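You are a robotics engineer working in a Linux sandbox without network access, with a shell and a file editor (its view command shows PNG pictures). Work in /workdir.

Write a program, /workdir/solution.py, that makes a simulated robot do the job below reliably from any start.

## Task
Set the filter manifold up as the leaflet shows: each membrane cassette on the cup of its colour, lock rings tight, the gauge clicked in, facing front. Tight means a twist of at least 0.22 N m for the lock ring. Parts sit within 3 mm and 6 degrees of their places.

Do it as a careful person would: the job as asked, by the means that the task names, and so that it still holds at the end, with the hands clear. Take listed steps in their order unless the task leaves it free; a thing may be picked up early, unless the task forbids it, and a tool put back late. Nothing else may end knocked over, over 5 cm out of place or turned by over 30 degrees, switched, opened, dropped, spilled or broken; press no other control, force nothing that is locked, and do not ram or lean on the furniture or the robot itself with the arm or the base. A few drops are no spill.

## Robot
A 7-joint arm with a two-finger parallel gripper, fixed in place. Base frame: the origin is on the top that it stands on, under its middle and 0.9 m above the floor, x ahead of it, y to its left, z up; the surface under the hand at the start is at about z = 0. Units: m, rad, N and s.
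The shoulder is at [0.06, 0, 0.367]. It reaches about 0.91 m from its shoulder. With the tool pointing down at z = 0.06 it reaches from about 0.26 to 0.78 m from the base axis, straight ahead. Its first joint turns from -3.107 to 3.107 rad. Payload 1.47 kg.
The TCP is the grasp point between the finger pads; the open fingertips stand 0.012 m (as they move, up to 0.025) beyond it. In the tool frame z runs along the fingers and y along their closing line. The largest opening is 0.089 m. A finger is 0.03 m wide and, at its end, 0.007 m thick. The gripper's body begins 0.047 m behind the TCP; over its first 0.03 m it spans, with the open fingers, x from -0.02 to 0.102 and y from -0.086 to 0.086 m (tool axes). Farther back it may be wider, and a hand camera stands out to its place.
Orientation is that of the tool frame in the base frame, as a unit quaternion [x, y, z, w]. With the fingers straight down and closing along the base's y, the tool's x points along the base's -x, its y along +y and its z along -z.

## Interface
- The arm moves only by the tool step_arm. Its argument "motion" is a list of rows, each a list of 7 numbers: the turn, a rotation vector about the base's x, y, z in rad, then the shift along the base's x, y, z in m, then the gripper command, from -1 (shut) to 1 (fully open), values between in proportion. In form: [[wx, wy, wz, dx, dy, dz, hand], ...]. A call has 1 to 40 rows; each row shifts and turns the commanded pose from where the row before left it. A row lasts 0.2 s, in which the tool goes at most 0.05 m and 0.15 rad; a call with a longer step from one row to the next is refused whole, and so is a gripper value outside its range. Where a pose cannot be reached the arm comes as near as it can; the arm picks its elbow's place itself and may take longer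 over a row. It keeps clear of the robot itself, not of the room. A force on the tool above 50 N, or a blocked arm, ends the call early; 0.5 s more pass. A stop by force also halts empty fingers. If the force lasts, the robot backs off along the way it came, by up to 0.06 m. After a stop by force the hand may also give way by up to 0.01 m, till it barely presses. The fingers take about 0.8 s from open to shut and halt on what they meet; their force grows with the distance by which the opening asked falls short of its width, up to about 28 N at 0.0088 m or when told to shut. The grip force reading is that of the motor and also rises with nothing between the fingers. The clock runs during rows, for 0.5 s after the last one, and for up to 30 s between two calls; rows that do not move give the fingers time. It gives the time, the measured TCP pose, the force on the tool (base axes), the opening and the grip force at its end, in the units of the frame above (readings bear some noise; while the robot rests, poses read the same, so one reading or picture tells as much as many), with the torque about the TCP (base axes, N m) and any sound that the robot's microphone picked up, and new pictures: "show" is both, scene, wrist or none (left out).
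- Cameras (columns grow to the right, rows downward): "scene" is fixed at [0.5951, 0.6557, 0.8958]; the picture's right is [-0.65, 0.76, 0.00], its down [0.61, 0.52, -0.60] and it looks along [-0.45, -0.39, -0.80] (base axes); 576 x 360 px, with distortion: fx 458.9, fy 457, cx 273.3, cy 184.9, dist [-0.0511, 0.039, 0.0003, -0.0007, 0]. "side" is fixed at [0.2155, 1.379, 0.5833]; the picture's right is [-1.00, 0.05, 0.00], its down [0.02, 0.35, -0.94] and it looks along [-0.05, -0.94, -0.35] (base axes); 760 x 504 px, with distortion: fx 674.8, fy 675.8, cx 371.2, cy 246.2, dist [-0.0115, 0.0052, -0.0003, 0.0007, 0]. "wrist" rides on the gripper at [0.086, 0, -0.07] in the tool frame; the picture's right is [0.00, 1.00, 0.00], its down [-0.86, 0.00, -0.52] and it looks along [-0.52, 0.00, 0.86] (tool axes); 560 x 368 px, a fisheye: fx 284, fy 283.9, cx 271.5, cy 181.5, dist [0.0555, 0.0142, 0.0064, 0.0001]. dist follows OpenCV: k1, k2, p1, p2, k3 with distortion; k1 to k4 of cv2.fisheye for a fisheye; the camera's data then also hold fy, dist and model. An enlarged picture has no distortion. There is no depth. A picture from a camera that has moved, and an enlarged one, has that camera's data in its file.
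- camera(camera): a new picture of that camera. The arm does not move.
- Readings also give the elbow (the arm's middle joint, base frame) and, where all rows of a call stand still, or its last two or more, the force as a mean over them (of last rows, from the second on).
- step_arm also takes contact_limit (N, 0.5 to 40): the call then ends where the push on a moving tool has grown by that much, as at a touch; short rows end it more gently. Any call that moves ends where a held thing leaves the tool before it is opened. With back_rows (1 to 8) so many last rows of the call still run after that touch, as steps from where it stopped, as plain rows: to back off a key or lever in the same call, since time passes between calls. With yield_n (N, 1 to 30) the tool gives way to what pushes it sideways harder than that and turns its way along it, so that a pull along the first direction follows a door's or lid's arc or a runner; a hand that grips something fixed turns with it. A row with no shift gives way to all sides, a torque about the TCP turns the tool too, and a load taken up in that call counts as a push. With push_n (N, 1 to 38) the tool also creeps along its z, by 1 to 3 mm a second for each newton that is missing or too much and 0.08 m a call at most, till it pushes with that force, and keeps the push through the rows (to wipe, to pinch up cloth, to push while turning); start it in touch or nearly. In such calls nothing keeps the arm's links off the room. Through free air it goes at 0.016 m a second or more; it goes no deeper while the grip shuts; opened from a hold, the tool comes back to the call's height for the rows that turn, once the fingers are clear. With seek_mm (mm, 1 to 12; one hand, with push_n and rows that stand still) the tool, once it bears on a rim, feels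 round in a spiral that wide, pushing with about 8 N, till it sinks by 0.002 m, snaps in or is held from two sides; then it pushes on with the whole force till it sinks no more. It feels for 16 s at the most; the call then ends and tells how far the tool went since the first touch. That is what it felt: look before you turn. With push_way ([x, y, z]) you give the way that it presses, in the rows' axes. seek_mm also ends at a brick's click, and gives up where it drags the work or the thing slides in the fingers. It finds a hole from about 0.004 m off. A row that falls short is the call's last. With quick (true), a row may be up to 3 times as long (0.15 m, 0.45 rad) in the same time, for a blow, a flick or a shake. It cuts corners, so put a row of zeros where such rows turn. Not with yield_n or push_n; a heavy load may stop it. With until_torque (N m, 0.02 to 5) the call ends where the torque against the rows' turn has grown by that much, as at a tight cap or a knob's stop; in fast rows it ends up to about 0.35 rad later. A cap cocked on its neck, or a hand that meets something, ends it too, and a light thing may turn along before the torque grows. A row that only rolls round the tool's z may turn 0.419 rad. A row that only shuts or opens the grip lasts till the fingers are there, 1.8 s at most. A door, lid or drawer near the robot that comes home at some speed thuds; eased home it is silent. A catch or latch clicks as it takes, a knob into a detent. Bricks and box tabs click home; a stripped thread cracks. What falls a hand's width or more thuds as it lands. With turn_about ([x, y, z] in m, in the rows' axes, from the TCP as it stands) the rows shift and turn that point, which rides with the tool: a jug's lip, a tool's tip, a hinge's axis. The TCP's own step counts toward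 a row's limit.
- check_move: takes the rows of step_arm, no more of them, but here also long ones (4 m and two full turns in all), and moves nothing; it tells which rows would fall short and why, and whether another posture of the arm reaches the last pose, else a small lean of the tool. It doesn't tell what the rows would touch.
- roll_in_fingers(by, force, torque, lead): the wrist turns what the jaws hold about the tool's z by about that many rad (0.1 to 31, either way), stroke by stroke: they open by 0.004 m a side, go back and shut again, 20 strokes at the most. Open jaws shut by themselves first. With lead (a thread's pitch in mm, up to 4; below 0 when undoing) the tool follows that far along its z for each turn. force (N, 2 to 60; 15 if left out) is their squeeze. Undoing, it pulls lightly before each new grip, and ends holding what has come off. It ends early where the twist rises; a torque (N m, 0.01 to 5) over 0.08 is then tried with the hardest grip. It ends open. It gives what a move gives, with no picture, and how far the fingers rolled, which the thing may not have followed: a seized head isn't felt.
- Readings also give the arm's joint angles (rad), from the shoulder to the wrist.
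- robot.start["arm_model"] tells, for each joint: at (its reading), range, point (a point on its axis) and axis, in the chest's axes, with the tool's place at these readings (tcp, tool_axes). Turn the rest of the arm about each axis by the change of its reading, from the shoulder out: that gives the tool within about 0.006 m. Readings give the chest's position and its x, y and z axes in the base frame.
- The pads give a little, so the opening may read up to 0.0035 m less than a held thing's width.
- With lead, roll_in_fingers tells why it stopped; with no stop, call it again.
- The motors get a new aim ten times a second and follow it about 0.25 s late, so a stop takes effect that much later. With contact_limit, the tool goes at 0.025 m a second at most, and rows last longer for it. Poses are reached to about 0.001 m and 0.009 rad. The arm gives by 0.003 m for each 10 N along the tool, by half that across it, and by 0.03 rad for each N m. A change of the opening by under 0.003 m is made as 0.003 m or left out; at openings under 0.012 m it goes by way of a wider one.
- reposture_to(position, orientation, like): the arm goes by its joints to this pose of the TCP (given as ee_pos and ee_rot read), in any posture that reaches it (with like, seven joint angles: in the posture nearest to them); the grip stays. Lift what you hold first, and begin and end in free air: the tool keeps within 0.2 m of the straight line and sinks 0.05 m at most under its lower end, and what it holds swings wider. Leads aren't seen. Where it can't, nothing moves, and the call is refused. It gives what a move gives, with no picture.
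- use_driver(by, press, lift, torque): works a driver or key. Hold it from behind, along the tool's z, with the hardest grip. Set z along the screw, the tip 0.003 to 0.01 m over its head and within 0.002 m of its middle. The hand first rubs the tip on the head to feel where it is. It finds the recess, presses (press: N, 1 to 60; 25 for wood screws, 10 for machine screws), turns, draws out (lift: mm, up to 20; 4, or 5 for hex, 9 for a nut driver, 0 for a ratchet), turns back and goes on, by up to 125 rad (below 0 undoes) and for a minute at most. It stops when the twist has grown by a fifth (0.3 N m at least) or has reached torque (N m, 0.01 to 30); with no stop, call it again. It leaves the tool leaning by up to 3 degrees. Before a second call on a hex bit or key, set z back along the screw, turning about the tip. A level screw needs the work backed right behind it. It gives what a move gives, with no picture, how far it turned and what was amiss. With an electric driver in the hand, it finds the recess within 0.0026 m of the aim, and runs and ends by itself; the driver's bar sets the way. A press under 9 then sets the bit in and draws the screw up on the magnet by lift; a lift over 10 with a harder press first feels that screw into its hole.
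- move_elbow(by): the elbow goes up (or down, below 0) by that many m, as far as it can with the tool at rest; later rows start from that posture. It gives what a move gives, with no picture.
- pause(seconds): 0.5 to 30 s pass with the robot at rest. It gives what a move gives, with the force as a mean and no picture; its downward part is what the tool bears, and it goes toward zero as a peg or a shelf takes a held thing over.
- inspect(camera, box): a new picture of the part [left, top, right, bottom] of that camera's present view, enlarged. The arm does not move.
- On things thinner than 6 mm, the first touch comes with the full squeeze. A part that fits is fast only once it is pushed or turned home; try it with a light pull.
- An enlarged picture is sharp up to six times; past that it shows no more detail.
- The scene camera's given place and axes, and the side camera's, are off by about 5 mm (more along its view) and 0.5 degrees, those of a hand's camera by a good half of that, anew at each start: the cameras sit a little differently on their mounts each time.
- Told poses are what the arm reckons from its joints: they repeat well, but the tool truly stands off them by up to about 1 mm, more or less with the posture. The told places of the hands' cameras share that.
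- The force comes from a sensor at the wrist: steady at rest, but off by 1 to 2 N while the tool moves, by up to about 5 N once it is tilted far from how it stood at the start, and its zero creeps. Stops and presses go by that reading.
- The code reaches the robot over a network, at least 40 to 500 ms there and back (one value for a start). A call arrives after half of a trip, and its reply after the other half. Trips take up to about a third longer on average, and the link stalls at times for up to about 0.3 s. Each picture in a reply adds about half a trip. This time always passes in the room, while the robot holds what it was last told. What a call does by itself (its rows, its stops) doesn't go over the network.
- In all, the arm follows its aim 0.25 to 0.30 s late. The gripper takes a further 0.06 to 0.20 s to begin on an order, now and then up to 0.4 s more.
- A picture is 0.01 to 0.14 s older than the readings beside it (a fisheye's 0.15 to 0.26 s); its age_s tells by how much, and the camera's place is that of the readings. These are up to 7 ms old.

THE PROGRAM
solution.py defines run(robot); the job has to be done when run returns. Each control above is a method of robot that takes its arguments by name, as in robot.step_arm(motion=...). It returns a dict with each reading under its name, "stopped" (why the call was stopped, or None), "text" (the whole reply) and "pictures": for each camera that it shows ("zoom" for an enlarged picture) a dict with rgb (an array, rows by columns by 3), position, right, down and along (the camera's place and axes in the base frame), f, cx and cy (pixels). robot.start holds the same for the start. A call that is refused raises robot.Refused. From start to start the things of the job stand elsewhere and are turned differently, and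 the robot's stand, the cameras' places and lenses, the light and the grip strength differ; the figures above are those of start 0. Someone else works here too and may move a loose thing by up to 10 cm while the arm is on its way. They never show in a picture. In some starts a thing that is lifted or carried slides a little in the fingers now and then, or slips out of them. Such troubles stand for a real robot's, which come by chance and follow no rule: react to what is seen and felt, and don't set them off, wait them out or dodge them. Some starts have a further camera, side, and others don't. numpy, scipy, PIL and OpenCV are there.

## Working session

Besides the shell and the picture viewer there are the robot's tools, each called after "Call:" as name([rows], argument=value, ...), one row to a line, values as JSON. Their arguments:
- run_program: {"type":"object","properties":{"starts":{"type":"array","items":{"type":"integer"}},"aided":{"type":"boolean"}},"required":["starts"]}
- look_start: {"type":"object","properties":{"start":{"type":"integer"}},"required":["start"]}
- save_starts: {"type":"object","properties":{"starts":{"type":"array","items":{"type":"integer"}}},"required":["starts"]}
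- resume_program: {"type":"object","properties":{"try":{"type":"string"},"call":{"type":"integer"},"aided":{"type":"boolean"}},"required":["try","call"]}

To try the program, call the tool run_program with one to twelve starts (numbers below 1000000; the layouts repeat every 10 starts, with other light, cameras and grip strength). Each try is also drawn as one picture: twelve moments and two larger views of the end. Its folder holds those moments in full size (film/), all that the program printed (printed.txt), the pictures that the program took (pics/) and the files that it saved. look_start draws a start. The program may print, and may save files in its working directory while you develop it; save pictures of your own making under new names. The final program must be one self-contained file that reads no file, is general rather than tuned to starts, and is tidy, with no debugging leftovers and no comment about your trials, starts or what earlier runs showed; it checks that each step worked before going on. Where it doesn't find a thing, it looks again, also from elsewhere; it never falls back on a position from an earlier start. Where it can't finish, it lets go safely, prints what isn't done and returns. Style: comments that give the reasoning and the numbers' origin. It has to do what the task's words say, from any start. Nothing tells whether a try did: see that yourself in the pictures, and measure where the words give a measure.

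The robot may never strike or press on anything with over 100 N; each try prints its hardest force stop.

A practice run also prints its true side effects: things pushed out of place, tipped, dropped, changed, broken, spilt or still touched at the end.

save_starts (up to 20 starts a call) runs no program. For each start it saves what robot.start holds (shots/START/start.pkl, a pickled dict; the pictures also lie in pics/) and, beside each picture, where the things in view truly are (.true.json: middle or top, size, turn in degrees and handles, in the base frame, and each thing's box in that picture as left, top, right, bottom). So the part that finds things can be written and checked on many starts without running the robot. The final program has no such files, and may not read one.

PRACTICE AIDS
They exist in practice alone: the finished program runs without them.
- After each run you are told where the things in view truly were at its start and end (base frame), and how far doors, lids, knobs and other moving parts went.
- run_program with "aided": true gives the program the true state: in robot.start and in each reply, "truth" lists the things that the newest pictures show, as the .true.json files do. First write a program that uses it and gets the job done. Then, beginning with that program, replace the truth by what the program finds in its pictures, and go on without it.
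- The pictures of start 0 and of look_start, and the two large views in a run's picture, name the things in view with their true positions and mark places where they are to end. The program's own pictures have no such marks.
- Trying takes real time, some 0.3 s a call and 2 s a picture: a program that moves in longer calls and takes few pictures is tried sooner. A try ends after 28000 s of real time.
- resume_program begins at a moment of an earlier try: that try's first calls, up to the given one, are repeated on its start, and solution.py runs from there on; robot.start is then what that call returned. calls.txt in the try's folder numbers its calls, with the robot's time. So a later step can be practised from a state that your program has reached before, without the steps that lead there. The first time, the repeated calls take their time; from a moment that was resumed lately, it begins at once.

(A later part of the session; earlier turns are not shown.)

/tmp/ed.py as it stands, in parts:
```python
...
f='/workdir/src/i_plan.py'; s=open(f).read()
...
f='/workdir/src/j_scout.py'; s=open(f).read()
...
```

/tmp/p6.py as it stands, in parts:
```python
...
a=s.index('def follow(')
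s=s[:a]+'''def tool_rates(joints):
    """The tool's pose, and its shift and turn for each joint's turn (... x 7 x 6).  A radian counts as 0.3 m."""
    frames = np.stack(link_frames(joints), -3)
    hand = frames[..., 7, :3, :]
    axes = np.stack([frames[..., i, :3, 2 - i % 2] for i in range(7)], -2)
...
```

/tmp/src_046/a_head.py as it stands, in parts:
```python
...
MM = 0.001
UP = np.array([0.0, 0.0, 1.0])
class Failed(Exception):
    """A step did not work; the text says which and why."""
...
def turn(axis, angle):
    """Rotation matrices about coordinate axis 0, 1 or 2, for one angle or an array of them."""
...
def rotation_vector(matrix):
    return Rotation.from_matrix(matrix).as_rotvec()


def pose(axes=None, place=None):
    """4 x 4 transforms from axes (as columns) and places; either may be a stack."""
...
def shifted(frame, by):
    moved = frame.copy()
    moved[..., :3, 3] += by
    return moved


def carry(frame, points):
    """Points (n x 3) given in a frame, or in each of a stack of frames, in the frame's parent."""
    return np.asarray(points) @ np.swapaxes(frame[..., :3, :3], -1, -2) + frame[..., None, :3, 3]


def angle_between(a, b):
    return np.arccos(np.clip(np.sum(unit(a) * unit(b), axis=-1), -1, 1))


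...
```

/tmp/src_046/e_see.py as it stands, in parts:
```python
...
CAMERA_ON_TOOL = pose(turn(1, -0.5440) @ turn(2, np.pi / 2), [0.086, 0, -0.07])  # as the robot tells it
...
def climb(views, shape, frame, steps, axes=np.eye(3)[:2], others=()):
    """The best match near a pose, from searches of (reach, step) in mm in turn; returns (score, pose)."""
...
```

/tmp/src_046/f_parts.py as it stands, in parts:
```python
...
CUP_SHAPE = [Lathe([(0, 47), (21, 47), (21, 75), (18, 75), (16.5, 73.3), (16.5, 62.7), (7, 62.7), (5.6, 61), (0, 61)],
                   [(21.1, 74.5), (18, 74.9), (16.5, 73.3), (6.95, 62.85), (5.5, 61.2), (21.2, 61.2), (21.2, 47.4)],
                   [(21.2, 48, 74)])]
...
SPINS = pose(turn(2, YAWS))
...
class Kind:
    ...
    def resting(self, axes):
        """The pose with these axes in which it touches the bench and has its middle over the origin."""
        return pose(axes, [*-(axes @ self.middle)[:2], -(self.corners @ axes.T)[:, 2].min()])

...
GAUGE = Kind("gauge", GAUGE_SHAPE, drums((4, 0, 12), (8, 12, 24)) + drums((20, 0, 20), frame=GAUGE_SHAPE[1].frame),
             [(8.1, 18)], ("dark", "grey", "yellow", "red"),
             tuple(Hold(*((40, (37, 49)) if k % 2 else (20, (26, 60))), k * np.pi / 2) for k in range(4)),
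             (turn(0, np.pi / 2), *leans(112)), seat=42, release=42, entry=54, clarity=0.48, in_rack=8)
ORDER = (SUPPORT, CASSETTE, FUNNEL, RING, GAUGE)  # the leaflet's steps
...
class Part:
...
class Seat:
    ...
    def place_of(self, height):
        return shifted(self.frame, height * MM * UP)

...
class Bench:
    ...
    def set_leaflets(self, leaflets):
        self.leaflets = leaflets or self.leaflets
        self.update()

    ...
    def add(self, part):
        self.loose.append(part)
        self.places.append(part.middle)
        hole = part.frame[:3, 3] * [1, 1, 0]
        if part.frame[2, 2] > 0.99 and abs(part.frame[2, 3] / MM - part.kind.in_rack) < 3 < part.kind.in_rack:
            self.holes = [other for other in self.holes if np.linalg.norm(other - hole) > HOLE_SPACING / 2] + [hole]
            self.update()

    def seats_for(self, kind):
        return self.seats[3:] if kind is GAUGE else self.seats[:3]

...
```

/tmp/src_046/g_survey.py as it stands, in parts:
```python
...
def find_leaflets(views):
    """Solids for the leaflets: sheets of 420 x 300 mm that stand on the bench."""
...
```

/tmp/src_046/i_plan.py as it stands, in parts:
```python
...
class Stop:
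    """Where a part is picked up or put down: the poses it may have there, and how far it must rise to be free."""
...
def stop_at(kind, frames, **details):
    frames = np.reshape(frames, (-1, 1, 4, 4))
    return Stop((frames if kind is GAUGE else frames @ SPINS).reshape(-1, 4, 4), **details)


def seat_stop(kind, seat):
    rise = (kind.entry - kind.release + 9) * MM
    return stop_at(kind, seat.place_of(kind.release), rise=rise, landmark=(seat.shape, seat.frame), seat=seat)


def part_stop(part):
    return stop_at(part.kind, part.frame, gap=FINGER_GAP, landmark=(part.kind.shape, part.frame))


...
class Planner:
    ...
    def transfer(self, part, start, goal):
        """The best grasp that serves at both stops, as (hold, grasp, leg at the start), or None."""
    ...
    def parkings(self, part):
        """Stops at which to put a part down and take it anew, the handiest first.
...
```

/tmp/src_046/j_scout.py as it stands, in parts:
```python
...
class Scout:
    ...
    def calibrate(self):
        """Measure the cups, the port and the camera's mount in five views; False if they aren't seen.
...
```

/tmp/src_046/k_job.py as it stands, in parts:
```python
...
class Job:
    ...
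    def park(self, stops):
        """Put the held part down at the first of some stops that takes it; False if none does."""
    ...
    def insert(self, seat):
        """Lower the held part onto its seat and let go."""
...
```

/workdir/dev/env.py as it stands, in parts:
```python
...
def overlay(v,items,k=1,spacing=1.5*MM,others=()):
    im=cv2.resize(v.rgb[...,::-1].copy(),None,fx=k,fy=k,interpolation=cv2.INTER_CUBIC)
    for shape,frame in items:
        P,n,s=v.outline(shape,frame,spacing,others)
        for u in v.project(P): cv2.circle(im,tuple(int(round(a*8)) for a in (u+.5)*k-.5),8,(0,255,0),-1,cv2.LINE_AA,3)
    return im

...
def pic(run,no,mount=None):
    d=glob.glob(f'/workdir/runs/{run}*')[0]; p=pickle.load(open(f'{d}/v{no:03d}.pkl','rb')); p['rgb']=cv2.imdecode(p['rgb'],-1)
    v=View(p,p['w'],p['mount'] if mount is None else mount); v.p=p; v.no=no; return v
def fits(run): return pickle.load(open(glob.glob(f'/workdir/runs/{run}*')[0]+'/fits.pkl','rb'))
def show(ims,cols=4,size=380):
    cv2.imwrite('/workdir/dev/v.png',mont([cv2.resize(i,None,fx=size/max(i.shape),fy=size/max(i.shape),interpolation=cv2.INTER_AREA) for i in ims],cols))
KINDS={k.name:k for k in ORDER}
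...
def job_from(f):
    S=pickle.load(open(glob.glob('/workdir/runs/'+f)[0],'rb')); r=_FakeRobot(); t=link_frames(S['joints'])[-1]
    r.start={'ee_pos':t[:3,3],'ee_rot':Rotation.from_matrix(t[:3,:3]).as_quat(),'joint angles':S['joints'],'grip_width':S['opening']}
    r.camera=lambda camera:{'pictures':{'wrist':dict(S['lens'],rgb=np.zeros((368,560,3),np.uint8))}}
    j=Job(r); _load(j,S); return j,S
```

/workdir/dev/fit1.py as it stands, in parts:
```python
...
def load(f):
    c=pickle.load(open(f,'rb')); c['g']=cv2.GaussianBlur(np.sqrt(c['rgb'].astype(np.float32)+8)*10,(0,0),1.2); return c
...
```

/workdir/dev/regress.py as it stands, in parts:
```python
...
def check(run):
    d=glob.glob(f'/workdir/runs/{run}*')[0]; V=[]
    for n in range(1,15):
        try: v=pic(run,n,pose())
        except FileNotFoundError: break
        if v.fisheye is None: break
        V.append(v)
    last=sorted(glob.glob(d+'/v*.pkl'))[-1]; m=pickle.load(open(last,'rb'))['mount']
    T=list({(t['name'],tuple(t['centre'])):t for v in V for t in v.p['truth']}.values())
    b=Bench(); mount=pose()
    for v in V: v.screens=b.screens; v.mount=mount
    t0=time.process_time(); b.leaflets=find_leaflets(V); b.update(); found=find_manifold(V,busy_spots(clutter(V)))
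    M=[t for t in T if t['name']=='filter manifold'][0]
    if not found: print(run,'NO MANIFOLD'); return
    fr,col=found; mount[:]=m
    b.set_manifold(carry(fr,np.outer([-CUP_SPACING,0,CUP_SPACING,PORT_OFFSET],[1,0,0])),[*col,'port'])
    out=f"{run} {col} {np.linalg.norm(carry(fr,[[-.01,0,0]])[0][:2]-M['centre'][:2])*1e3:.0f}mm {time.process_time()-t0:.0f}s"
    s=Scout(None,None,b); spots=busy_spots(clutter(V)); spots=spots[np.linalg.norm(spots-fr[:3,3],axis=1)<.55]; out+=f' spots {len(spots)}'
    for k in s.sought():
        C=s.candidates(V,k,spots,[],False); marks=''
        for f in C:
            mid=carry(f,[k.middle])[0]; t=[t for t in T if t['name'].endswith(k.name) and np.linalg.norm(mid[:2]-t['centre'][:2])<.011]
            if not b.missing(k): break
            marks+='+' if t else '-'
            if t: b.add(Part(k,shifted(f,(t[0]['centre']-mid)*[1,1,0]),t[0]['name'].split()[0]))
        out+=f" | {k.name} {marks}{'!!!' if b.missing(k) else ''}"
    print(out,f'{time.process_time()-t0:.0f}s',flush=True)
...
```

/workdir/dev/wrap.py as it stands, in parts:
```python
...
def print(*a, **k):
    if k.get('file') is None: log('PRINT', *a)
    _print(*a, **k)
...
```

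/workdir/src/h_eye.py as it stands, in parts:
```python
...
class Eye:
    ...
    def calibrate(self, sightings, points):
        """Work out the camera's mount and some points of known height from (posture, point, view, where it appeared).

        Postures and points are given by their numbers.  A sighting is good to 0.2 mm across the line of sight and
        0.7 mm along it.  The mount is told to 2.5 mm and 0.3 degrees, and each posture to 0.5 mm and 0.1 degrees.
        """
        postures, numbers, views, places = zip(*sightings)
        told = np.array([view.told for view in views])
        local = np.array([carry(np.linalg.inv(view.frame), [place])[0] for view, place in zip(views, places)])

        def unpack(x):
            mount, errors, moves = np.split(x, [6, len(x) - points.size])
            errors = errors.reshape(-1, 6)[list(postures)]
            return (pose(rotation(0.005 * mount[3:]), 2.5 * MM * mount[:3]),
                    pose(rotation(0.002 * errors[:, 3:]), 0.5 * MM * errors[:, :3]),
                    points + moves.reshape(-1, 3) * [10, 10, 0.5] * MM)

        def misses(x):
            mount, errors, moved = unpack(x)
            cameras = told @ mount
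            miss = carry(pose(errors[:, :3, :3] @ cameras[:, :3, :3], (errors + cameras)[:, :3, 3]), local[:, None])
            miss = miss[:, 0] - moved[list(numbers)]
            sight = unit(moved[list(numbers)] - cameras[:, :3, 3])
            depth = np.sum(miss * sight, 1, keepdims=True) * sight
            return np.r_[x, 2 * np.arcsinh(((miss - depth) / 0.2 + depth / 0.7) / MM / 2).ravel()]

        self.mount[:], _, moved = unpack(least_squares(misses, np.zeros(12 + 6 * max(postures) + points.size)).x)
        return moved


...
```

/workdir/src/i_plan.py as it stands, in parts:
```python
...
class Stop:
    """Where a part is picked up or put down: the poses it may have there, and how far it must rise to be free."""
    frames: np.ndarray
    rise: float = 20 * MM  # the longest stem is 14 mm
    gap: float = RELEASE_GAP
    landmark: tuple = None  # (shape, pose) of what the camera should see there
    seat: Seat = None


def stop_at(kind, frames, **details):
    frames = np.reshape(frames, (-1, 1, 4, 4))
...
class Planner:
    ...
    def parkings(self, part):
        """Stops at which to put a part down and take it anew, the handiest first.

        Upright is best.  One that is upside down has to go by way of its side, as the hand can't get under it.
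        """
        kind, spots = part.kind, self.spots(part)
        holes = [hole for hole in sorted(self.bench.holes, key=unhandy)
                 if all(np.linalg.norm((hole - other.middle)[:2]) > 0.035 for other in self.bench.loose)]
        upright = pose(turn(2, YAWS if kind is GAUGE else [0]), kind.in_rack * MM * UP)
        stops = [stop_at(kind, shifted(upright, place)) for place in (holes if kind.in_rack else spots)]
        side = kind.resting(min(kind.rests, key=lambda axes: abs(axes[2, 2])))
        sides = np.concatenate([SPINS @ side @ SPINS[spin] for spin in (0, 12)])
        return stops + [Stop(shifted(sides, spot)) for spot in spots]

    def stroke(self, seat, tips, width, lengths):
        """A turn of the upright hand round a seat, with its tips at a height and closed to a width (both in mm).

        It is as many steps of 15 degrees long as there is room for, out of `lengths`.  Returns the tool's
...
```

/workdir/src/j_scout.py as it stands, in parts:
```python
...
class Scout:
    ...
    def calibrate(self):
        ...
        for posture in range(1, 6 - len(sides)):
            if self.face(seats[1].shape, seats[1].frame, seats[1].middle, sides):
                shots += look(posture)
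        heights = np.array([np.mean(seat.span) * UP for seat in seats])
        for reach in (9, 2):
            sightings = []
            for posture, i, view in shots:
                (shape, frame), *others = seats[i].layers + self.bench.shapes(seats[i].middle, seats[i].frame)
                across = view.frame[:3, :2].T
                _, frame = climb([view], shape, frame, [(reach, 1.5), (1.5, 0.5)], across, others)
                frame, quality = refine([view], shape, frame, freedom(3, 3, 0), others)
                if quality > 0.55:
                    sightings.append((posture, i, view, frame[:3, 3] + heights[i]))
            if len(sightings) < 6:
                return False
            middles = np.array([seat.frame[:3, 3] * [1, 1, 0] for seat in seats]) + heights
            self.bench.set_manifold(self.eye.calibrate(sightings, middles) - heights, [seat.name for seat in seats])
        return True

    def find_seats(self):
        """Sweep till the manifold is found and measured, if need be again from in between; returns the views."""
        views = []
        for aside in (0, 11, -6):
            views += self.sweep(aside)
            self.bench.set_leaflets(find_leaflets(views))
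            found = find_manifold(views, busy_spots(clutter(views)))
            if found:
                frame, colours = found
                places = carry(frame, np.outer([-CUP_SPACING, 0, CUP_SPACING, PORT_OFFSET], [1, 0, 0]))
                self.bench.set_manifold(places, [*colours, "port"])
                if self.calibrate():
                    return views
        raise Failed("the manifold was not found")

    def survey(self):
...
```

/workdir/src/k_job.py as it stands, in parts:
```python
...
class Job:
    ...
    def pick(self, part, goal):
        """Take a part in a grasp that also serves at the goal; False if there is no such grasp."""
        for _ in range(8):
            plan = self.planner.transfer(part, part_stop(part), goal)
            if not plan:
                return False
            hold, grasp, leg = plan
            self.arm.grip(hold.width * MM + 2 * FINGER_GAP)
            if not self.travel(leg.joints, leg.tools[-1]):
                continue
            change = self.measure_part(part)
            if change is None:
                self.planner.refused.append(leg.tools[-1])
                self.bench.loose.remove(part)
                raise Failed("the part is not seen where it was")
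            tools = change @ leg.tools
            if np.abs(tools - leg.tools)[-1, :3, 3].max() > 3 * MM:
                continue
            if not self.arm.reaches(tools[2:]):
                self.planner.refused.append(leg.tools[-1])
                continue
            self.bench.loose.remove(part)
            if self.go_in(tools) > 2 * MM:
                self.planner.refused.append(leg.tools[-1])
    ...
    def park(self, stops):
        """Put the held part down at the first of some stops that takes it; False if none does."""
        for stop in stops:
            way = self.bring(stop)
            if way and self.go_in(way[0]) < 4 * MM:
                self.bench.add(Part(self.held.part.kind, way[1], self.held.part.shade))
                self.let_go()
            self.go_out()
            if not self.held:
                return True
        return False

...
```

```bash
cd /workdir; sed -n '262,284p' runs/046_start67/log.txt | cut -c1-330; grep -n "" runs/046_start56/log.txt | sed -n '172,200p' | cut -c1-120 | grep -v "  fit "; ls runs/046_start56/*.pkl | grep -v "/v"
```

```text
[501 772s] squeeze w 0.0515 F [0.5, -0.1, 0.5] (0s)
[505 777s]    locate_held [98] q 0.84 moved [-0.2 -0.4  0.1] tilt 0.4 lock ring err [-2.4 -1.1  1.2] truetilt 0 (1s)
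[507 782s]    TRUTH lock ring [413. -78. 254.] tilt 1 yaw -55.0
[508 783s]    TRUTH lock ring [312. -59. 198.] tilt 1 yaw -44.0
[508 783s] travel True dev 0.03 (0s)
[510 784s]    locate_held [99] q 0.71 moved [-0.1 -0.1  0.1] tilt 0.2 lock ring err [-0.9  2.6 -0.8] truetilt 1 (1s)
[511 784s]    fit measure_seat/locate_seat [100] q 0.43 at [311.5 -54.8   0.1] tilt 0.0 
[514 794s]    TRUTH filter funnel [313. -55. 122.] tilt 4 yaw -129.0
[514 794s]    TRUTH lock ring [312. -56.  90.] tilt 1 yaw -43.0
[514 794s] go_in short 1.5 F [0.2, -0.8, 0.3] miss [ 0.1 -0.2] (0s)
[516 796s]    TRUTH lock ring [312. -60.  90.] tilt 0 yaw -42.0
[520 802s]    fit look_on/locate_seated [101] q 0.87 at [311.7 -54.6  73.4] tilt 1.0 lock ring err [-0.3  5.1 -1.1] truetilt 0
[520 802s] look_on yellow lock ring sits True lock ring grey mid [311.7 -54.9  88.9] tilt 1.0 lock ring err [-0.3  5.1 -1.1] truetilt 0 local [-0.2  0.2 73.3] (0s)
[521 803s] stroke 180 (1s)
[522 809s] travel True dev 0.00 (0s)
[525 810s]    fit measure_seat/locate_seat [102] q 0.63 at [311.2 -55.3  75. ] tilt 0.0 lock ring err [-0.8  4.7  0.5] truetilt 0
[527 815s] go_in short -0.0 F [0.5, 0.5, -0.1] miss [0.4 0.2] (0s)
[529 818s] squeeze w 0.0515 F [1.8, 0.0, 0.1] (0s)
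[530 826s]    TRUTH filter manifold [311. -46.  38.] tilt 0 yaw -87.0
[530 826s]    TRUTH filter support [ 316. -145.   66.] tilt 0 yaw -68.0
[530 826s]    TRUTH blue membrane cassette [306.  35.  84.] tilt 0 yaw 155.0
[530 826s]    TRUTH filter funnel [ 316. -144.  121.] tilt 0 yaw 35.0
[530 826s]    TRUTH filter support [311. -55.  66.] tilt 0 yaw -22.0
181:[318 495s]    locate_fallen [80, 81] q 0.91 at [356.1 171.   10.7] tilt 179.8 cassette err [-0.9  0.  -0.8] truetilt
182:[318 495s] confirm cassette yellow mid [356.1 171.    5.2] tilt 179.8 cassette err [-0.9  0.  -0.8] truetilt 180 (3s
183:[318 495s] take_stock missing [0, 0, 0, 0, 0] leaflets 1 (21s)
184:[318 495s] === fit cassette yellow
185:[318 495s] transfer cassette NONE seat (0s)
186:[318 495s] transfer cassette NONE park [ 30. 450.   0.] (1s)
187:[318 495s] transfer cassette NONE park [ 370. -330.    0.] (1s)
188:[318 495s] transfer cassette NONE park [-10. 330.   0.] (1s)
189:[318 495s] transfer cassette NONE park [ 24.5 450.   12.5] (1s)
190:[318 495s] transfer cassette NONE park [ 364.5 -330.    12.5] (1s)
191:[318 495s] transfer cassette NONE park [-15.5 330.   12.5] (1s)
192:[318 495s] PRINT cassette (yellow): no grasp was found that brings the part to its seat
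193:[318 495s] === regain [318.9 235.3 127. ]
196:[322 504s] look_on blue cassette sits True cassette blue mid [241.7 167.   84.5] tilt 0.1 cassette err [-0.3 -0.  -0
197:[322 504s] === fit cassette yellow
198:[322 504s] transfer cassette NONE seat (1s)
199:[322 504s] transfer cassette NONE park [ 30. 450.   0.] (1s)
200:[322 504s] transfer cassette NONE park [ 370. -330.    0.] (1s)
runs/046_start56/fits.pkl
runs/046_start56/r0266.pkl
runs/046_start56/r0318.pkl
runs/046_start56/r0322.pkl
runs/046_start56/r0326.pkl
runs/046_start56/r0330.pkl
runs/046_start56/r0334.pkl
runs/046_start56/r0338.pkl
runs/046_start56/r0342.pkl
runs/046_start56/r0346.pkl
runs/046_start56/r0350.pkl
runs/046_start56/s0129.pkl
runs/046_start56/s0160.pkl
runs/046_start56/s0190.pkl
runs/046_start56/s0219.pkl
runs/046_start56/s0246.pkl
runs/046_start56/s0318.pkl
runs/046_start56/s0322.pkl
runs/046_start56/s0326.pkl
runs/046_start56/s0330.pkl
runs/046_start56/s0334.pkl
runs/046_start56/s0338.pkl
runs/046_start56/s0342.pkl
runs/046_start56/s0346.pkl
runs/046_start56/s0350.pkl
runs/046_start56/s0354.pkl
```

```bash
cd /workdir; cat > /tmp/t1.py <<'E'
exec(open('/workdir/dev/env.py').read())
np.set_printoptions(precision=1,suppress=True)
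r='046_start67'; F=fits(r); ims=[]
for n in (100,101,102,103):
    v=pic(r,n); f=[f for f in F if f['views']==[n]][-1]; sh=KINDS[f['kind']].shape if f['kind'] in KINDS else CUP_SHAPE
    print(n,v.p['who'],f['frame'][:3,3]*1000,v.eye*1000,[(t['name'][-8:],t['centre']) for t in v.p['truth'] if abs(t['centre'][1]+.055)<.02])
    ims.append(overlay(v,[(sh,f['frame'])]))
show(ims,4,400)
E
python /tmp/t1.py; grep -n "yellow\|calibrate" runs/046_start67/log.txt | grep "look_on\|calibrate" | cut -c1-250
```

```text
100 ['bring', 'measure_seat', 'close'] [311.5 -54.8   0.1] [ 272.3 -134.1  289.1] [('manifold', [0.312, -0.05, 0.038]), (' support', [0.312, -0.059, 0.066]), ('cassette', [0.312, -0.059, 0.084]), ('r funnel', [0.313, -0.058, 0.121]), ('ock ring', [0.313, -0.059, 0.199]), (' leaflet', [0.481, -0.061, 0.133])]
101 ['g', 'look_on', 'close'] [311.7 -54.6  73.4] [ 271.9 -132.6  290.3] [('manifold', [0.312, -0.05, 0.038]), (' support', [0.312, -0.059, 0.066]), ('cassette', [0.312, -0.06, 0.084]), ('r funnel', [0.312, -0.059, 0.121]), ('ock ring', [0.312, -0.06, 0.09]), (' leaflet', [0.481, -0.061, 0.133])]
102 ['reach_over', 'measure_seat', 'close'] [311.2 -55.3  75. ] [330.6  31.3 257.2] [('manifold', [0.312, -0.05, 0.038]), (' support', [0.312, -0.059, 0.066]), ('cassette', [0.312, -0.06, 0.084]), ('r funnel', [0.312, -0.059, 0.121]), ('ock ring', [0.312, -0.06, 0.09]), (' leaflet', [0.481, -0.061, 0.133])]
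103 ['g', 'look_on', 'close'] [310.8 -51.8  68.1] [378.2   2.  256.6] [('manifold', [0.311, -0.046, 0.038]), (' support', [0.311, -0.055, 0.066]), ('cassette', [0.311, -0.055, 0.084]), ('r funnel', [0.312, -0.055, 0.121]), ('ock ring', [0.311, -0.056, 0.084]), (' leaflet', [0.481, -0.061, 0.133])]
2:[73 104s] calibrate 15 mount [-0.4 -3.1  1.4] [-1.8  4.4 -0.9] places [[308.0, 31.2, 61.5], [312.2, -59.1, 61.1], [316.4, -149.4, 60.7], [318.8, -201.5, 45.7]] (0s)
3:[73 104s] calibrate 15 mount [-0.3 -3.1  1.6] [-2.   4.3 -0.8] places [[308.0, 31.1, 61.5], [312.2, -59.1, 61.1], [316.4, -149.5, 60.7], [318.8, -201.5, 45.8]] (0s)
91:[182 294s] look_on yellow support sits True support grey mid [312.5 -57.7  66.1] tilt 0.3 support err [-0.5  2.3  0.1] truetilt 0 local [-0.8  0.1 49. ] (0s)
146:[271 412s] look_on yellow cassette sits True cassette yellow mid [312.3 -57.4  85.1] tilt 0.9 cassette err [-0.7  2.6  0.1] truetilt 0 local [ 0.   0.2 79.4] (0s)
197:[360 533s] look_on yellow funnel sits True funnel grey mid [312.2 -54.8 120.9] tilt 0.6 funnel err [-0.8  3.2 -0.1] truetilt 0 local [-1.7 -0.  83.3] (0s)
274:[520 802s] look_on yellow lock ring sits True lock ring grey mid [311.7 -54.9  88.9] tilt 1.0 lock ring err [-0.3  5.1 -1.1] truetilt 0 local [-0.2  0.2 73.3] (0s)
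299:[571 910s] look_on yellow lock ring sits True lock ring grey mid [310.8 -52.   83.6] tilt 0.5 lock ring err [-0.2  4.  -0.4] truetilt 0 local [-3.4 -0.2 68. ] (0s)
422:[800 1248s] look_on port gauge sits True gauge yellow mid [ 317.7 -197.3   74.2] tilt 0.1 gauge err [-0.3 -0.3  0.2] truetilt 0 local [ 0.3 -0.1 42.9] (1s)
```

View /workdir/dev/v.png

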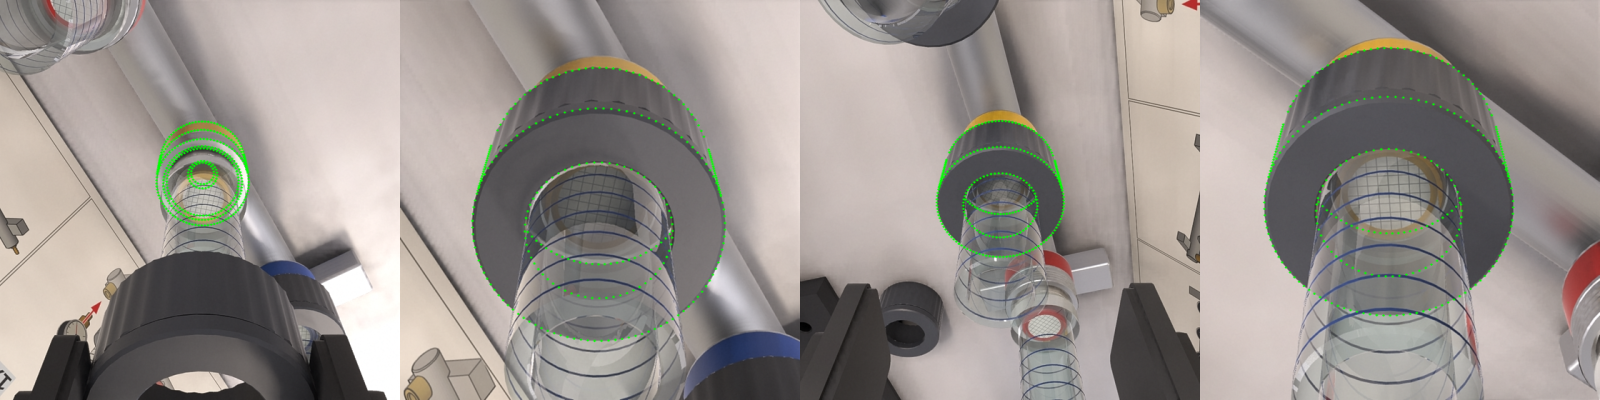

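```bash
cd /workdir; cat > /tmp/t1.py <<'E'
exec(open('/workdir/dev/env.py').read())
np.set_printoptions(precision=1,suppress=True)
for f in sorted(glob.glob('/workdir/runs/046_start67/s0*.pkl'))[::2]:
    S=pickle.load(open(f,'rb')); d=np.array(S['drifts'])*1000; print(f[-8:],d.mean(0),d.std(0),S['joints'])
for r in sorted(glob.glob('/workdir/runs/046_start*')):
    fs=sorted(glob.glob(r+'/s0*.pkl'))
    if fs: print(r[-2:],[np.mean(pickle.load(open(f,'rb'))['drifts'],0).__mul__(1000).round(1).tolist() for f in fs[::4]])
E
python /tmp/t1.py; grep "  fit \|confirm " runs/046_start67/log.txt | grep "measure_seat\|look_on" | sed 's/.*\[\([0-9]*\) [0-9]*s\].*fit \([a-z_]*\).* at \(\[[^]]*\]\).*err \(\[[^]]*\]\).*/\1 \2 \3 \4/' | grep -v fit | head -40 | paste - - | cut -c1-170
```

```text
0123.pkl [-0.1  0.8 -0.3] [0.2 0.3 0.2] [ 0.7  0.   0.2  2.6 -0.   0.5  0.9]
0182.pkl [-0.   0.8 -0.4] [0.2 0.2 0.1] [-0.2 -0.2 -0.   2.7 -0.   0.8 -0. ]
0242.pkl [ 0.1  0.8 -0.4] [0.1 0.2 0.2] [ 0.4 -0.2 -0.3  2.7 -0.1  0.9  0.1]
0300.pkl [-0.   0.9 -0.4] [0.2 0.2 0.2] [-0.3 -0.1 -0.2  2.6 -0.   0.9 -0. ]
0360.pkl [-0.1  1.1 -0.3] [0.2 0.1 0.2] [ 0.2 -0.6 -0.5  2.9 -0.4  0.8 -0.2]
0492.pkl [-0.1  0.9 -0.3] [0.2 0.3 0.2] [ 0.1 -0.6  0.   3.  -0.   0.7  1.5]
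0644.pkl [-0.   0.5 -0.4] [0.1 0.2 0.1] [-0.7  0.1 -0.   2.5  0.   0.6  0.3]
0766.pkl [-0.1  0.7 -0.3] [0.3 0.2 0.2] [-0.2 -0.4 -0.3  2.8 -0.2  0.7 -1.6]
50 [[0.6, 0.5, -0.3], [0.5, 0.6, -0.3], [0.6, 0.7, -0.3], [0.5, 0.5, -0.4]]
51 [[-0.7, -0.3, -0.3], [-0.8, -0.1, -0.5], [-0.6, -0.1, -0.4], [-0.7, -0.3, -0.3]]
52 [[-1.0, 0.3, -0.5], [-1.1, 0.1, -0.5], [-1.1, 0.2, -0.3], [-1.0, 0.1, -0.3]]
53 [[0.5, -0.9, -0.4], [0.5, -0.9, -0.4], [0.6, -0.7, -0.4], [0.3, -0.7, -0.4]]
54 [[-0.8, 0.3, -0.4], [-1.0, 0.3, -0.4], [-0.8, 0.2, -0.3], [-0.9, 0.2, -0.3]]
55 [[-0.1, 0.8, -0.2], [0.0, 0.8, -0.4], [-0.0, 0.8, -0.3], [-0.3, 0.7, -0.3]]
56 [[-0.4, 0.3, -0.4], [-0.5, 0.5, -0.4], [-0.4, 0.5, -0.4], [-0.6, 0.7, -0.4]]
59 [[-0.6, -0.7, -0.4], [-0.7, -0.7, -0.3], [-0.6, -0.5, -0.4], [-0.7, -0.6, -0.4]]
67 [[-0.1, 0.8, -0.3], [0.1, 0.8, -0.4], [-0.1, 1.1, -0.3], [-0.0, 0.5, -0.4]]
153 look_on [306.4  32.5  48.6] [-1.6  2.3 -0.4]	182 look_on [312.5 -57.7  49.1] [-0.5  2.3  0.1]
212 look_on [ 317.  -148.7   49. ] [ 0.   1.2 -0. ]	233 measure_seat [307.7  32.2  49.3] [-0.3  2.2  0.3]
242 look_on [307.7  31.8  79.3] [-1.3  1.7 -0.2]	261 measure_seat [312.2 -57.3  48.9] [-0.8  2.7 -0.1]
271 look_on [312.3 -57.4  79.6] [-0.7  2.6  0.1]	291 measure_seat [ 316.7 -148.2   48.7] [-0.3  1.8 -0.3]
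300 look_on [ 317.  -148.    79.3] [ 0.   1.  -0.2]	322 measure_seat [307.3  33.3  79.4] [-1.7  3.3 -0.1]
331 look_on [307.   34.4  82.2] [-1.9  2.9 -1.3]	351 measure_seat [312.2 -56.1  79. ] [-0.8  3.9 -0.5]
360 look_on [312.1 -54.4  83.4] [-0.8  3.2 -0.1]	388 measure_seat [ 317.2 -147.8   78.8] [ 0.2  1.2 -0.7]
397 look_on [ 317.2 -147.4   82.6] [ 0.2  1.3 -0.9]	427 look_on [305.5  33.5  73.8] [-2.4  3.2 -0.7]
432 measure_seat [306.6  33.6  75.4] [-1.4  3.6  0.9]	492 look_on [306.6  33.2  68.6] [-1.3  3.   0.1]
520 look_on [311.7 -54.6  73.4] [-0.3  5.1 -1.1]	525 measure_seat [311.2 -55.3  75. ] [-0.8  4.7  0.5]
571 look_on [310.8 -51.8  68.1] [-0.2  4.  -0.4]	641 look_on [ 315.8 -143.3   84.6] [-0.2  0.4  1.1]
679 look_on [ 315.8 -143.3   84.8] [-0.1  0.3  1.3]	711 look_on [ 316.2 -142.6   74.6] [0.2 3.2 0.1]
716 measure_seat [ 315.8 -143.3   72.8] [-0.2  2.7 -1.7]	766 look_on [ 315.9 -142.5   68.1] [-0.1  2.4 -0.4]
800 look_on [ 317.7 -197.3   42.7] [-0.3 -0.3  0.2]	
```

```bash
cd /workdir; cat > /tmp/t1.py <<'E'
exec(open('/workdir/dev/env.py').read())
np.set_printoptions(precision=1,suppress=True)
r='046_start67'; F=fits(r)
for n in (15,18,21,24,27,44,50,56,62,68,74,80,86,92,100,101,102,103,124,132,145):
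    try: v=pic(r,n)
    except Exception: continue
    T=v.p['tool']@CAMERA_ON_TOOL; f=[f for f in F if f['views']==[n]]
    e=''
    if f and f[-1]['kind'] in KINDS:
        k=KINDS[f[-1]['kind']]; mid=carry(f[-1]['frame'],[k.middle])[0]; t=min(v.p['truth'],key=lambda t:np.linalg.norm(mid-t['centre'])+(not t['name'].endswith(k.name))); e=(mid-t['centre'])*1000
    print(n,v.p['who'][-2][:13],'tcp',v.p['tool'][:3,3]*1000,'dpos',(v.told-T)[:3,3]*1000,'drot',rotation_vector(v.told[:3,:3]@T[:3,:3].T)*1000,'yaw %.0f'%np.degrees(np.arctan2(v.p['tool'][1,0],v.p['tool'][0,0])),e)
E
python /tmp/t1.py
```

```text
15 look tcp [313.5 -56.  135.1] dpos [ 0.4  0.5 -0.4] drot [-0.5  1.9 -0.3] yaw 108 
18 look tcp [314.3 -56.1 134.9] dpos [ 0.1 -0.2 -0.1] drot [0.8 0.3 0.9] yaw -12 
21 look tcp [314.3 -56.1 134.9] dpos [ 0.  -0.2 -0.1] drot [0.8 0.3 0.9] yaw -12 
24 look tcp [ 314.1 -130.7  182.3] dpos [-0.2 -0.3  0.4] drot [-1.7  0.6  1.3] yaw -90 
27 look tcp [ 314.1 -130.7  182.3] dpos [-0.2 -0.3  0.3] drot [-1.7  0.5  1.2] yaw -90 
44 confirm tcp [314.2 289.4 158.3] dpos [ 0.2 -0.3 -0.1] drot [1.7 1.5 1.6] yaw -0 [-2.   1.  -0.5]
50 measure_part tcp [ 128.1 -251.9  119.7] dpos [ 0.2 -0.2  0.1] drot [-0.6  1.3  1.1] yaw -75 [ 0.8  0.6 -0. ]
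56 measure_grasp tcp [ 128.6 -191.7  119.4] dpos [ 0.3 -0.1 -0. ] drot [-0.1  1.3  2.8] yaw -75 [0.4 0.6 0.1]
62 measure_grasp tcp [316.   31.4 172.9] dpos [ 0.2  0.3 -0.2] drot [0.1 0.9 3. ] yaw 2 [-1.6  1.9  0.3]
68 measure_seat tcp [312.5 -57.7 169.8] dpos [-0.2  0.2 -0.1] drot [0.7 1.5 1.8] yaw 78 [-0.8  2.7 -0.1]
74 look_on tcp [ 327.1 -152.9  170. ] dpos [ 0.  -0.1  0.1] drot [-0.5  1.6  1.5] yaw -27 [ 0.   1.  -0.2]
80 measure_part tcp [240.6 287.9 119.7] dpos [-0.1  0.1  0.2] drot [1.1 1.1 0.9] yaw 75 [-0.1 -1.  -0.4]
86 measure_grasp tcp [290.  157.  120.4] dpos [-0.1  0.1 -0.1] drot [ 0.5 -0.4  2.1] yaw 75 [-1.4 -0.2  1. ]
92 measure_grasp tcp [307.9  34.5 223.6] dpos [-0.3 -0.5 -0.3] drot [-0.3 -0.3  0.9] yaw -117 [-1.   1.3 -0.4]
100 measure_seat tcp [312.3 -55.9 221.8] dpos [-0.1 -0.2  0. ] drot [-0.2  0.2  2. ] yaw -117 
101 look_on tcp [311.3 -54.2 223.1] dpos [ 0.2 -0.1 -0. ] drot [-1.1  1.6  1. ] yaw -117 [-0.3  5.1 -1.1]
102 measure_seat tcp [311.9 -54.6 189.8] dpos [0.1 0.  0.3] drot [ 0.6  1.2 -0.2] yaw 78 [-0.8  4.7  0.5]
103 look_on tcp [311.1 -55.3 189.9] dpos [ 0.1 -0.   0.1] drot [ 2.7  0.2 -0.1] yaw 40 [-0.2  4.  -0.4]
124 look_on tcp [ 353.9 -208.5  223.6] dpos [-0.3  0.  -0.1] drot [1.1 1.1 0.4] yaw -60 [-0.2  0.4  1.1]
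132 look_on tcp [ 352.5 -209.8  224. ] dpos [-0.4  0.1 -0.1] drot [0.7 0.4 1.6] yaw -60 [-0.1  0.3  1.3]
145 look_on tcp [ 382.6 -234.5  194.1] dpos [ 0.2  0.1 -0. ] drot [-1.2  1.6  1.6] yaw -30 [-0.3 -0.3  0.2]
```

```bash
cd /workdir; python - <<'E'
import sys; sys.path.insert(0,'dev'); from sub import sub
sub('j','''                across = view.frame[:3, :2].T
                _, frame = climb([view], shape, frame, [(reach, 1.5), (1.5, 0.5)], across, others)
''','''                ways = (view.frame[:3, :3] * [1, 1, 2]).T  # the camera may be off the most along its view
                _, frame = climb([view], shape, frame, [(reach, 1.5), (1.5, 0.5)], ways, others)
''')
sub('j','''                if self.calibrate():
                    return views
''','''                if self.calibrate():
                    self.bench.set_leaflets(find_leaflets(views))  # now with the camera's true mount
                    return views
''')
sub('h','''The mount is told to 2.5 mm and 0.3 degrees, and each posture to 0.5 mm and 0.1 degrees.''','''The mount is told to 2.5 mm (4 along its view) and 0.3 degrees, and each posture to
        0.5 mm and 0.1 degrees.''')
sub('h',"2.5 * MM * mount[:3]),","mount[:3] * [2.5, 2.5, 4] * MM),")
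sub('k','''        for _ in range(8):
            leg = self.planner.leg(''','''        unseen = 0
        for _ in range(8):
            leg = self.planner.leg(''')
sub('k','''                    self.planner.refused.append(leg.tools[-1])
                    raise Failed("the seat is not seen where it was")
                frame = pose(frame[:3, :3], stop.seat.place_of(self.held.part.kind.release)[:3, 3])
''','''                    self.planner.refused += list(frame @ SPINS[[-2, -1, 0, 1, 2]] @ self.held.grasp)
                    unseen += 1
                    if unseen < 2:  # it may show better from another side
                        continue
                    raise Failed("the seat is not seen where it was")
                stop = seat_stop(self.held.part.kind, stop.seat)
                frame = pose(frame[:3, :3], stop.frames[0, :3, 3])
''')
sub('i','''    seat: Seat = None

''','''    seat: Seat = None
    drop: float = 0.0  # how far above its rest the part is let go

''')
sub('i','''        stops = [stop_at(kind, shifted(upright, place)) for place in (holes if kind.in_rack else spots)]
        side = kind.resting(min(kind.rests, key=lambda axes: abs(axes[2, 2])))
        sides = np.concatenate([SPINS @ side @ SPINS[spin] for spin in (0, 12)])
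        return stops + [Stop(shifted(sides, spot)) for spot in spots]
''','''        side = kind.resting(min(kind.rests, key=lambda axes: abs(axes[2, 2])))
        sides = np.concatenate([SPINS @ side @ SPINS[spin] for spin in (0, 12)])
        stops = [stop_at(kind, shifted(upright, hole)) for hole in holes if kind.in_rack]
        for frames in ([sides] if kind.in_rack else [SPINS, sides]):
            stops += [Stop(shifted(frames, spot + drop * UP), drop=drop) for drop in (0, 5 * MM) for spot in spots]
        return stops
''')
sub('i','''as the hand can't get under it.
''','''as the hand can't get under it.
        Where the corners of leaning pads would meet the bench first, the part is let go 5 mm above it.
''')
sub('k',"self.bench.add(Part(self.held.part.kind, way[1], self.held.part.shade))","self.bench.add(Part(self.held.part.kind, shifted(way[1], -stop.drop * UP), self.held.part.shade))")
E
cat > dev/chain.py <<'E'
"""Plans the chain of regrasps from every rest of every kind: chain.py STATE x y"""
exec(open('/workdir/dev/env.py').read())
f=sys.argv[1]; at=np.array([float(sys.argv[2]),float(sys.argv[3]),0])
for kind in [KINDS[k] for k in sys.argv[4].split(',')] if len(sys.argv)>4 else ORDER:
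  rests=[a for a in kind.rests if a[2,2]<.99]+([kind.rests[0]@turn(2,np.pi)] if kind is GAUGE else [])
  for axes in rests:
    for yaw in ((0.3,2.0) if axes[2,2]>-.99 else (0,)):
        j,S=job_from(f); t0=time.process_time(); b=j.bench; seat=b.seats_for(kind)[-1 if kind is GAUGE else 1]
        seat.stack[:]=[k for k in ORDER[:ORDER.index(kind)] if kind is not GAUGE]
        if kind is GAUGE:
            for s in b.seats[:3]: s.stack[:]=ORDER[:4]; s.fast=True
        b.loose=[p for p in b.loose if ORDER.index(p.kind)>ORDER.index(kind) and np.linalg.norm((p.middle-at)[:2])>.06]
        part=Part(kind,shifted(kind.resting(turn(2,yaw)@axes),at),'yellow'); b.add(part); out=f'{kind.name} tilt {np.degrees(angle_between(axes[:,2],UP)):.0f} yaw {yaw}:'
        for _ in range(4):
            r=j.planner.transfer(part,part_stop(part),seat_stop(kind,seat))
            if r: out+=f' seat(w{r[0].width} lean {np.degrees(angle_between(-r[1][:3,2],UP)):.0f})'; break
            for stop in j.planner.parkings(part):
                r=j.planner.transfer(part,part_stop(part),stop)
                if r: break
            if not r: out+=' NONE'; break
            leg=j.planner.leg(part,r[0],r[1],stop); b.loose.remove(part); part=Part(kind,shifted(leg.frame,-stop.drop*UP),'yellow'); b.add(part)
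            out+=f' park(w{r[0].width} lean {np.degrees(angle_between(-r[1][:3,2],UP)):.0f} drop {stop.drop*1000:.0f} tilt {np.degrees(angle_between(part.frame[:3,2],UP)):.0f})'
        else: out+=' LOOP'
        print(out,f'{time.process_time()-t0:.0f}s',flush=True)
E
(python dev/chain.py 046_start56/s0318.pkl .357 .171 > /tmp/o1 2>&1 & python dev/chain.py 046_start53/s01[0-9][0-9].pkl .40 -.30 > /tmp/o2 2>&1; wait); cat /tmp/o1; echo; cat /tmp/o2
```

```text
support tilt 52 yaw 0.3: park(w32 lean 45 drop 0 tilt 90) seat(w32 lean 60) 6s
support tilt 52 yaw 2.0: NONE 8s
support tilt 90 yaw 0.3: park(w32 lean 90 drop 0 tilt 90) seat(w32 lean 60) 6s
support tilt 90 yaw 2.0: NONE 8s
support tilt 180 yaw 0: NONE 8s
cassette tilt 90 yaw 0.3: park(w25 lean 90 drop 0 tilt 90) park(w25 lean 45 drop 0 tilt 90) park(w25 lean 30 drop 0 tilt 90) park(w25 lean 30 drop 0 tilt 90) LOOP 17s
cassette tilt 90 yaw 2.0: NONE 6s
cassette tilt 180 yaw 0: NONE 7s
funnel tilt 94 yaw 0.3: seat(w29 lean 90) 1s
funnel tilt 94 yaw 2.0: NONE 10s
funnel tilt 180 yaw 0: park(w29 lean 120 drop 0 tilt 94) seat(w29 lean 45) 28s
lock ring tilt 90 yaw 0.3: park(w52 lean 90 drop 0 tilt 90) seat(w52 lean 45) 19s
lock ring tilt 90 yaw 2.0: NONE 13s
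lock ring tilt 180 yaw 0: NONE 15s
gauge tilt 90 yaw 0.3: NONE 8s
gauge tilt 90 yaw 2.0: NONE 7s
gauge tilt 112 yaw 0.3: NONE 12s
gauge tilt 112 yaw 2.0: NONE 8s
gauge tilt 90 yaw 0.3: NONE 9s
gauge tilt 90 yaw 2.0: NONE 8s

support tilt 52 yaw 0.3: seat(w32 lean 30) 1s
support tilt 52 yaw 2.0: seat(w32 lean 15) 1s
support tilt 90 yaw 0.3: seat(w32 lean 75) 1s
support tilt 90 yaw 2.0: seat(w32 lean 60) 1s
support tilt 180 yaw 0: park(w32 lean 120 drop 0 tilt 90) seat(w32 lean 75) 8s
cassette tilt 90 yaw 0.3: park(w25 lean 75 drop 0 tilt 90) park(w25 lean 75 drop 0 tilt 90) park(w25 lean 75 drop 0 tilt 90) park(w25 lean 75 drop 0 tilt 90) LOOP 20s
cassette tilt 90 yaw 2.0: park(w25 lean 45 drop 0 tilt 90) park(w25 lean 45 drop 0 tilt 90) park(w25 lean 45 drop 0 tilt 90) park(w25 lean 45 drop 0 tilt 90) LOOP 18s
cassette tilt 180 yaw 0: NONE 6s
funnel tilt 94 yaw 0.3: seat(w29 lean 60) 2s
funnel tilt 94 yaw 2.0: seat(w29 lean 45) 1s
funnel tilt 180 yaw 0: park(w29 lean 120 drop 0 tilt 94) seat(w29 lean 45) 24s
lock ring tilt 90 yaw 0.3: seat(w52 lean 60) 4s
lock ring tilt 90 yaw 2.0: seat(w52 lean 30) 1s
lock ring tilt 180 yaw 0: park(w52 lean 120 drop 0 tilt 90) seat(w52 lean 60) 23s
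gauge tilt 90 yaw 0.3: park(w40 lean 75 drop 0 tilt 0) seat(w20 lean 15) 2s
gauge tilt 90 yaw 2.0: park(w40 lean 75 drop 0 tilt 0) seat(w20 lean 15) 2s
gauge tilt 112 yaw 0.3: park(w20 lean 90 drop 0 tilt 0) seat(w20 lean 15) 3s
gauge tilt 112 yaw 2.0: park(w20 lean 60 drop 0 tilt 0) seat(w20 lean 15) 3s
gauge tilt 90 yaw 0.3: park(w40 lean 75 drop 0 tilt 0) seat(w20 lean 0) 3s
gauge tilt 90 yaw 2.0: park(w40 lean 75 drop 0 tilt 0) seat(w20 lean 0) 3s
```

```bash
cd /workdir; sed -n 1,135p src/c_body.py
```

```text
# ---------------------------------------------------------------------------------------------
# Room to move.  The robot is a set of balls (x, y, z, radius), everything else boxes and drums.
# The sizes are from the robot's description and from measuring it in the fixed cameras' pictures.
# ---------------------------------------------------------------------------------------------
FULL_OPENING = 0.0888
PAD_HALF_WIDTH, PAD_LENGTH, PAD_THICKNESS = 15 * MM, 38 * MM, 7 * MM
ARM_BALLS = [np.array(link) * MM for link in (
    [(0, 0, -80, 46), (0, 0, -35, 46), (0, 0, 0, 50), (0, 45, 0, 50)],
    [(0, 92, 0, 44), (0, 92, 55, 44), (0, 92, 110, 44), (0, 45, 110, 44), (0, 0, 115, 44), (0, 0, 175, 44)],
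    [(10, 0, -60, 44), (52, 25, 0, 44), (52, -30, 0, 44)],
    [(0, -75, 0, 42), (-40, -70, 45, 40), (-77, -65, 90, 40), (-77, 0, 100, 42), (-77, 0, 165, 39)],
    [(0, 0, -135, 39), (0, -28, -100, 37), (0, -48, -55, 35), (0, -48, 0, 38)],
    [(0, 0, 0, 39), (0, 27, 0, 38), (-38, 14, 20, 40), (-76, 0, -5, 41), (-76, 0, 50, 40)])]


@dataclass(eq=False)
class Solid:
    """A box with these half sizes, or a drum (radius, half height), to be kept `margin` clear."""
    frame: np.ndarray
    half: tuple
    margin: float = 2 * MM

    def distance(self, points):
        p = np.abs((points - self.frame[:3, 3]) @ self.frame[:3, :3])
        x, y, z = p[..., 0], p[..., 1], p[..., 2]
        over = [a - b for a, b in zip((np.hypot(x, y), z) if len(self.half) == 2 else (x, y, z), self.half)]
        outside = np.sqrt(sum(np.maximum(o, 0) ** 2 for o in over))
        return outside + np.minimum(np.maximum.reduce(over), 0) - self.margin


def box(frame, low, high, margin=2 * MM):
    low, high = np.array(low, float), np.array(high, float)
    return Solid(frame @ pose(place=(low + high) / 2), tuple((high - low) / 2), margin)


def drum(frame, radius, low, high, margin=2 * MM):
    return Solid(frame @ pose(place=[0, 0, (low + high) / 2]), (radius, (high - low) / 2), margin)


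# The stand: plate, foot, flange, column and mast, with the margins that the robot's controller keeps.
STAND = [box(pose(), (-0.14, -0.125, 0.064), (0.135, 0.215, 0.10), 5 * MM),
         drum(pose(), 0.11, 0, 0.064, 9 * MM),
         drum(pose(place=[0.06, 0, 0]), 0.063, 0.10, 0.112, 9 * MM),
         drum(pose(place=[0.06, 0, 0]), 0.047, 0.10, 0.30, 9 * MM),
         drum(pose(place=[-0.11, 0.175, 0]), 0.03, 0.10, 0.55, 15 * MM),
         drum(pose(place=[-0.11, 0.175, 0]), 0.08, 0.55, 0.85, 15 * MM)]
BENCH = box(pose(), (-3, -3, -1), (3, 3, 0), 1.9 * MM)


def fingertip(opening):
    """How far the fingertips stand beyond the TCP: they swing on 55 mm links, from 12 to 25 mm."""
    return np.sqrt(0.055 ** 2 - (opening / 2 - 0.009) ** 2) - 0.030


def hand_balls(opening):
    """The gripper and its camera in the tool frame.  Corners that matter are balls of radius 0."""
    y, z = opening / 2 / MM, fingertip(opening) / MM
    finger = [(x, y + 3.5, z - back, 3.5) for x in (-11.5, -4, 4, 11.5) for back in (3.5, 14, 24, 34.5)]
    finger += [(x, y + out, z, 0) for x in (-15, -7, 0, 7, 15) for out in (0, 7)]
    finger += [(0, y + 7, z - back, 7) for back in (16, 28, 40)]
    finger += [(x, y + 14, z - back, 0) for x in (-7, 7) for back in (9, 24, 39)]
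    finger += [(0, y + 10 + 9 * k, z - 44 - 10 * k, 9) for k in range(4)]
    finger += [(0, y / 2 + 36, z / 2 - 84, 10)]
    body = [(x, y, -57, 10) for x in (-12, 0, 12) for y in range(-42, 43, 14)]
    body += [(0, y, -78, 26) for y in (-27, 0, 27)] + [(0, y, -105, 33) for y in (-19, 19)]
    body += [(0, 0, -135, 41), (0, 0, -170, 40), (0, -43, -163, 11), (-40, 0, -92, 15), (-40, 0, -110, 15)]
    body += [(-55, y, z, 0) for y in (-18, 18) for z in (-80, -122)]
    camera = [(x, y, z, 0) for x, z in ((75, -76), (97, -63), (110, -85), (88, -98)) for y in (-13, 13)]
    camera += [(92.5, 0, -81, 14), (50, 0, -130, 7), (65, 0, -115, 7), (78, 0, -102, 7)]
    return np.r_[finger, np.array(finger) * [1, -1, 1, 1], body, camera] * MM


def as_balls(points):
    return np.c_[points, np.zeros(len(points))]


def gap(centres, radii, solids, far=0.06):
    """The least distance of each set of balls (... x n x 3) from the solids, counted up to `far`."""
    least = np.full(centres.shape[:-2], far)
    middle = centres.mean(-2)
    spread = np.linalg.norm(centres - middle[..., None, :], axis=-1).max(-1) + radii.max()
    for solid in solids:
        near = solid.distance(middle) - spread < least
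        if near.any():
            least[near] = np.minimum(least[near], (solid.distance(centres[near]) - radii).min(-1))
    return least


def hand_gap(tools, balls, solids):
    batches = np.array_split(tools.reshape(-1, 4, 4), tools.size // 4000 + 1)  # small batches save memory
    gaps = [gap(carry(batch, balls[:, :3]), balls[:, 3], solids) for batch in batches]
    return np.concatenate(gaps).reshape(tools.shape[:-2])


def arm_gap(joints, balls, solids):
    """The least distance of the arm from the solids and from itself; `balls` ride on the tool."""
    frames = link_frames(joints)
    large = balls[(balls[:, 3] >= 9 * MM) & (balls[:, 2] > -0.15) & (balls[:, 3] != 10 * MM)]
    links = [(carry(frame, b[:, :3]), b[:, 3]) for frame, b in zip(frames[:6] + frames[7:], ARM_BALLS + [large])]

    def joined(*numbers):
        return (np.concatenate([links[i][0] for i in numbers], -2), np.concatenate([links[i][1] for i in numbers]))

    least = gap(*joined(2, 3, 4, 5), solids)
    for (a, ra), (b, rb) in ((joined(0, 1), joined(4, 5, 6)), (joined(3, 4), joined(6))):
        apart = np.linalg.norm(a[..., :, None, :] - b[..., None, :, :], axis=-1) - ra[:, None] - rb
        least = np.minimum(least, apart.min((-1, -2)) - 6 * MM)
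    return least


def crowding(distance, roomy):
    """A cost that is 0 from `roomy` on, 1 at a touch and infinite beyond it."""
    return np.where(distance < 0, np.inf, (1 - np.minimum(distance / roomy, 1)) ** 2)


def rough_postures(tools, now):
    """All postures for tool poses (... x 4 x 4) and their costs, with no regard to obstacles.

    The wrist is tried all round the tool's axis.  Near the stand only a wrist that is turned
    sideways or inward reaches; elsewhere the plain posture with the elbow up is the cheapest.
    """
    outward = np.einsum("...i,...ij->...j", tools[..., :3, 3] - SHOULDER, tools[..., :3, :3])
    last_joint = np.radians(np.arange(0, 360, 8)) - np.arctan2(outward[..., 1], outward[..., 0])[..., None]
    q = solve_joints(tools[..., None, :, :], last_joint).reshape(*tools.shape[:-2], 4 * 45, 7)
    cost = crowding(joint_room(q) - 0.03, 0.25)
    valid = np.isfinite(cost)
    frames = link_frames(q[valid])
    cost[valid] += angle_between(frames[3][:, :3, 1], np.cross(UP, frames[4][:, :3, 3] - SHOULDER))
    cost[valid] += 0.15 * np.abs(q[valid][:, [2, 4]]).sum(1) + 0.1 * np.abs(q[valid] - now).max(1, initial=0)
    return q, cost


def posture_path(tools, balls, solids, now):
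```

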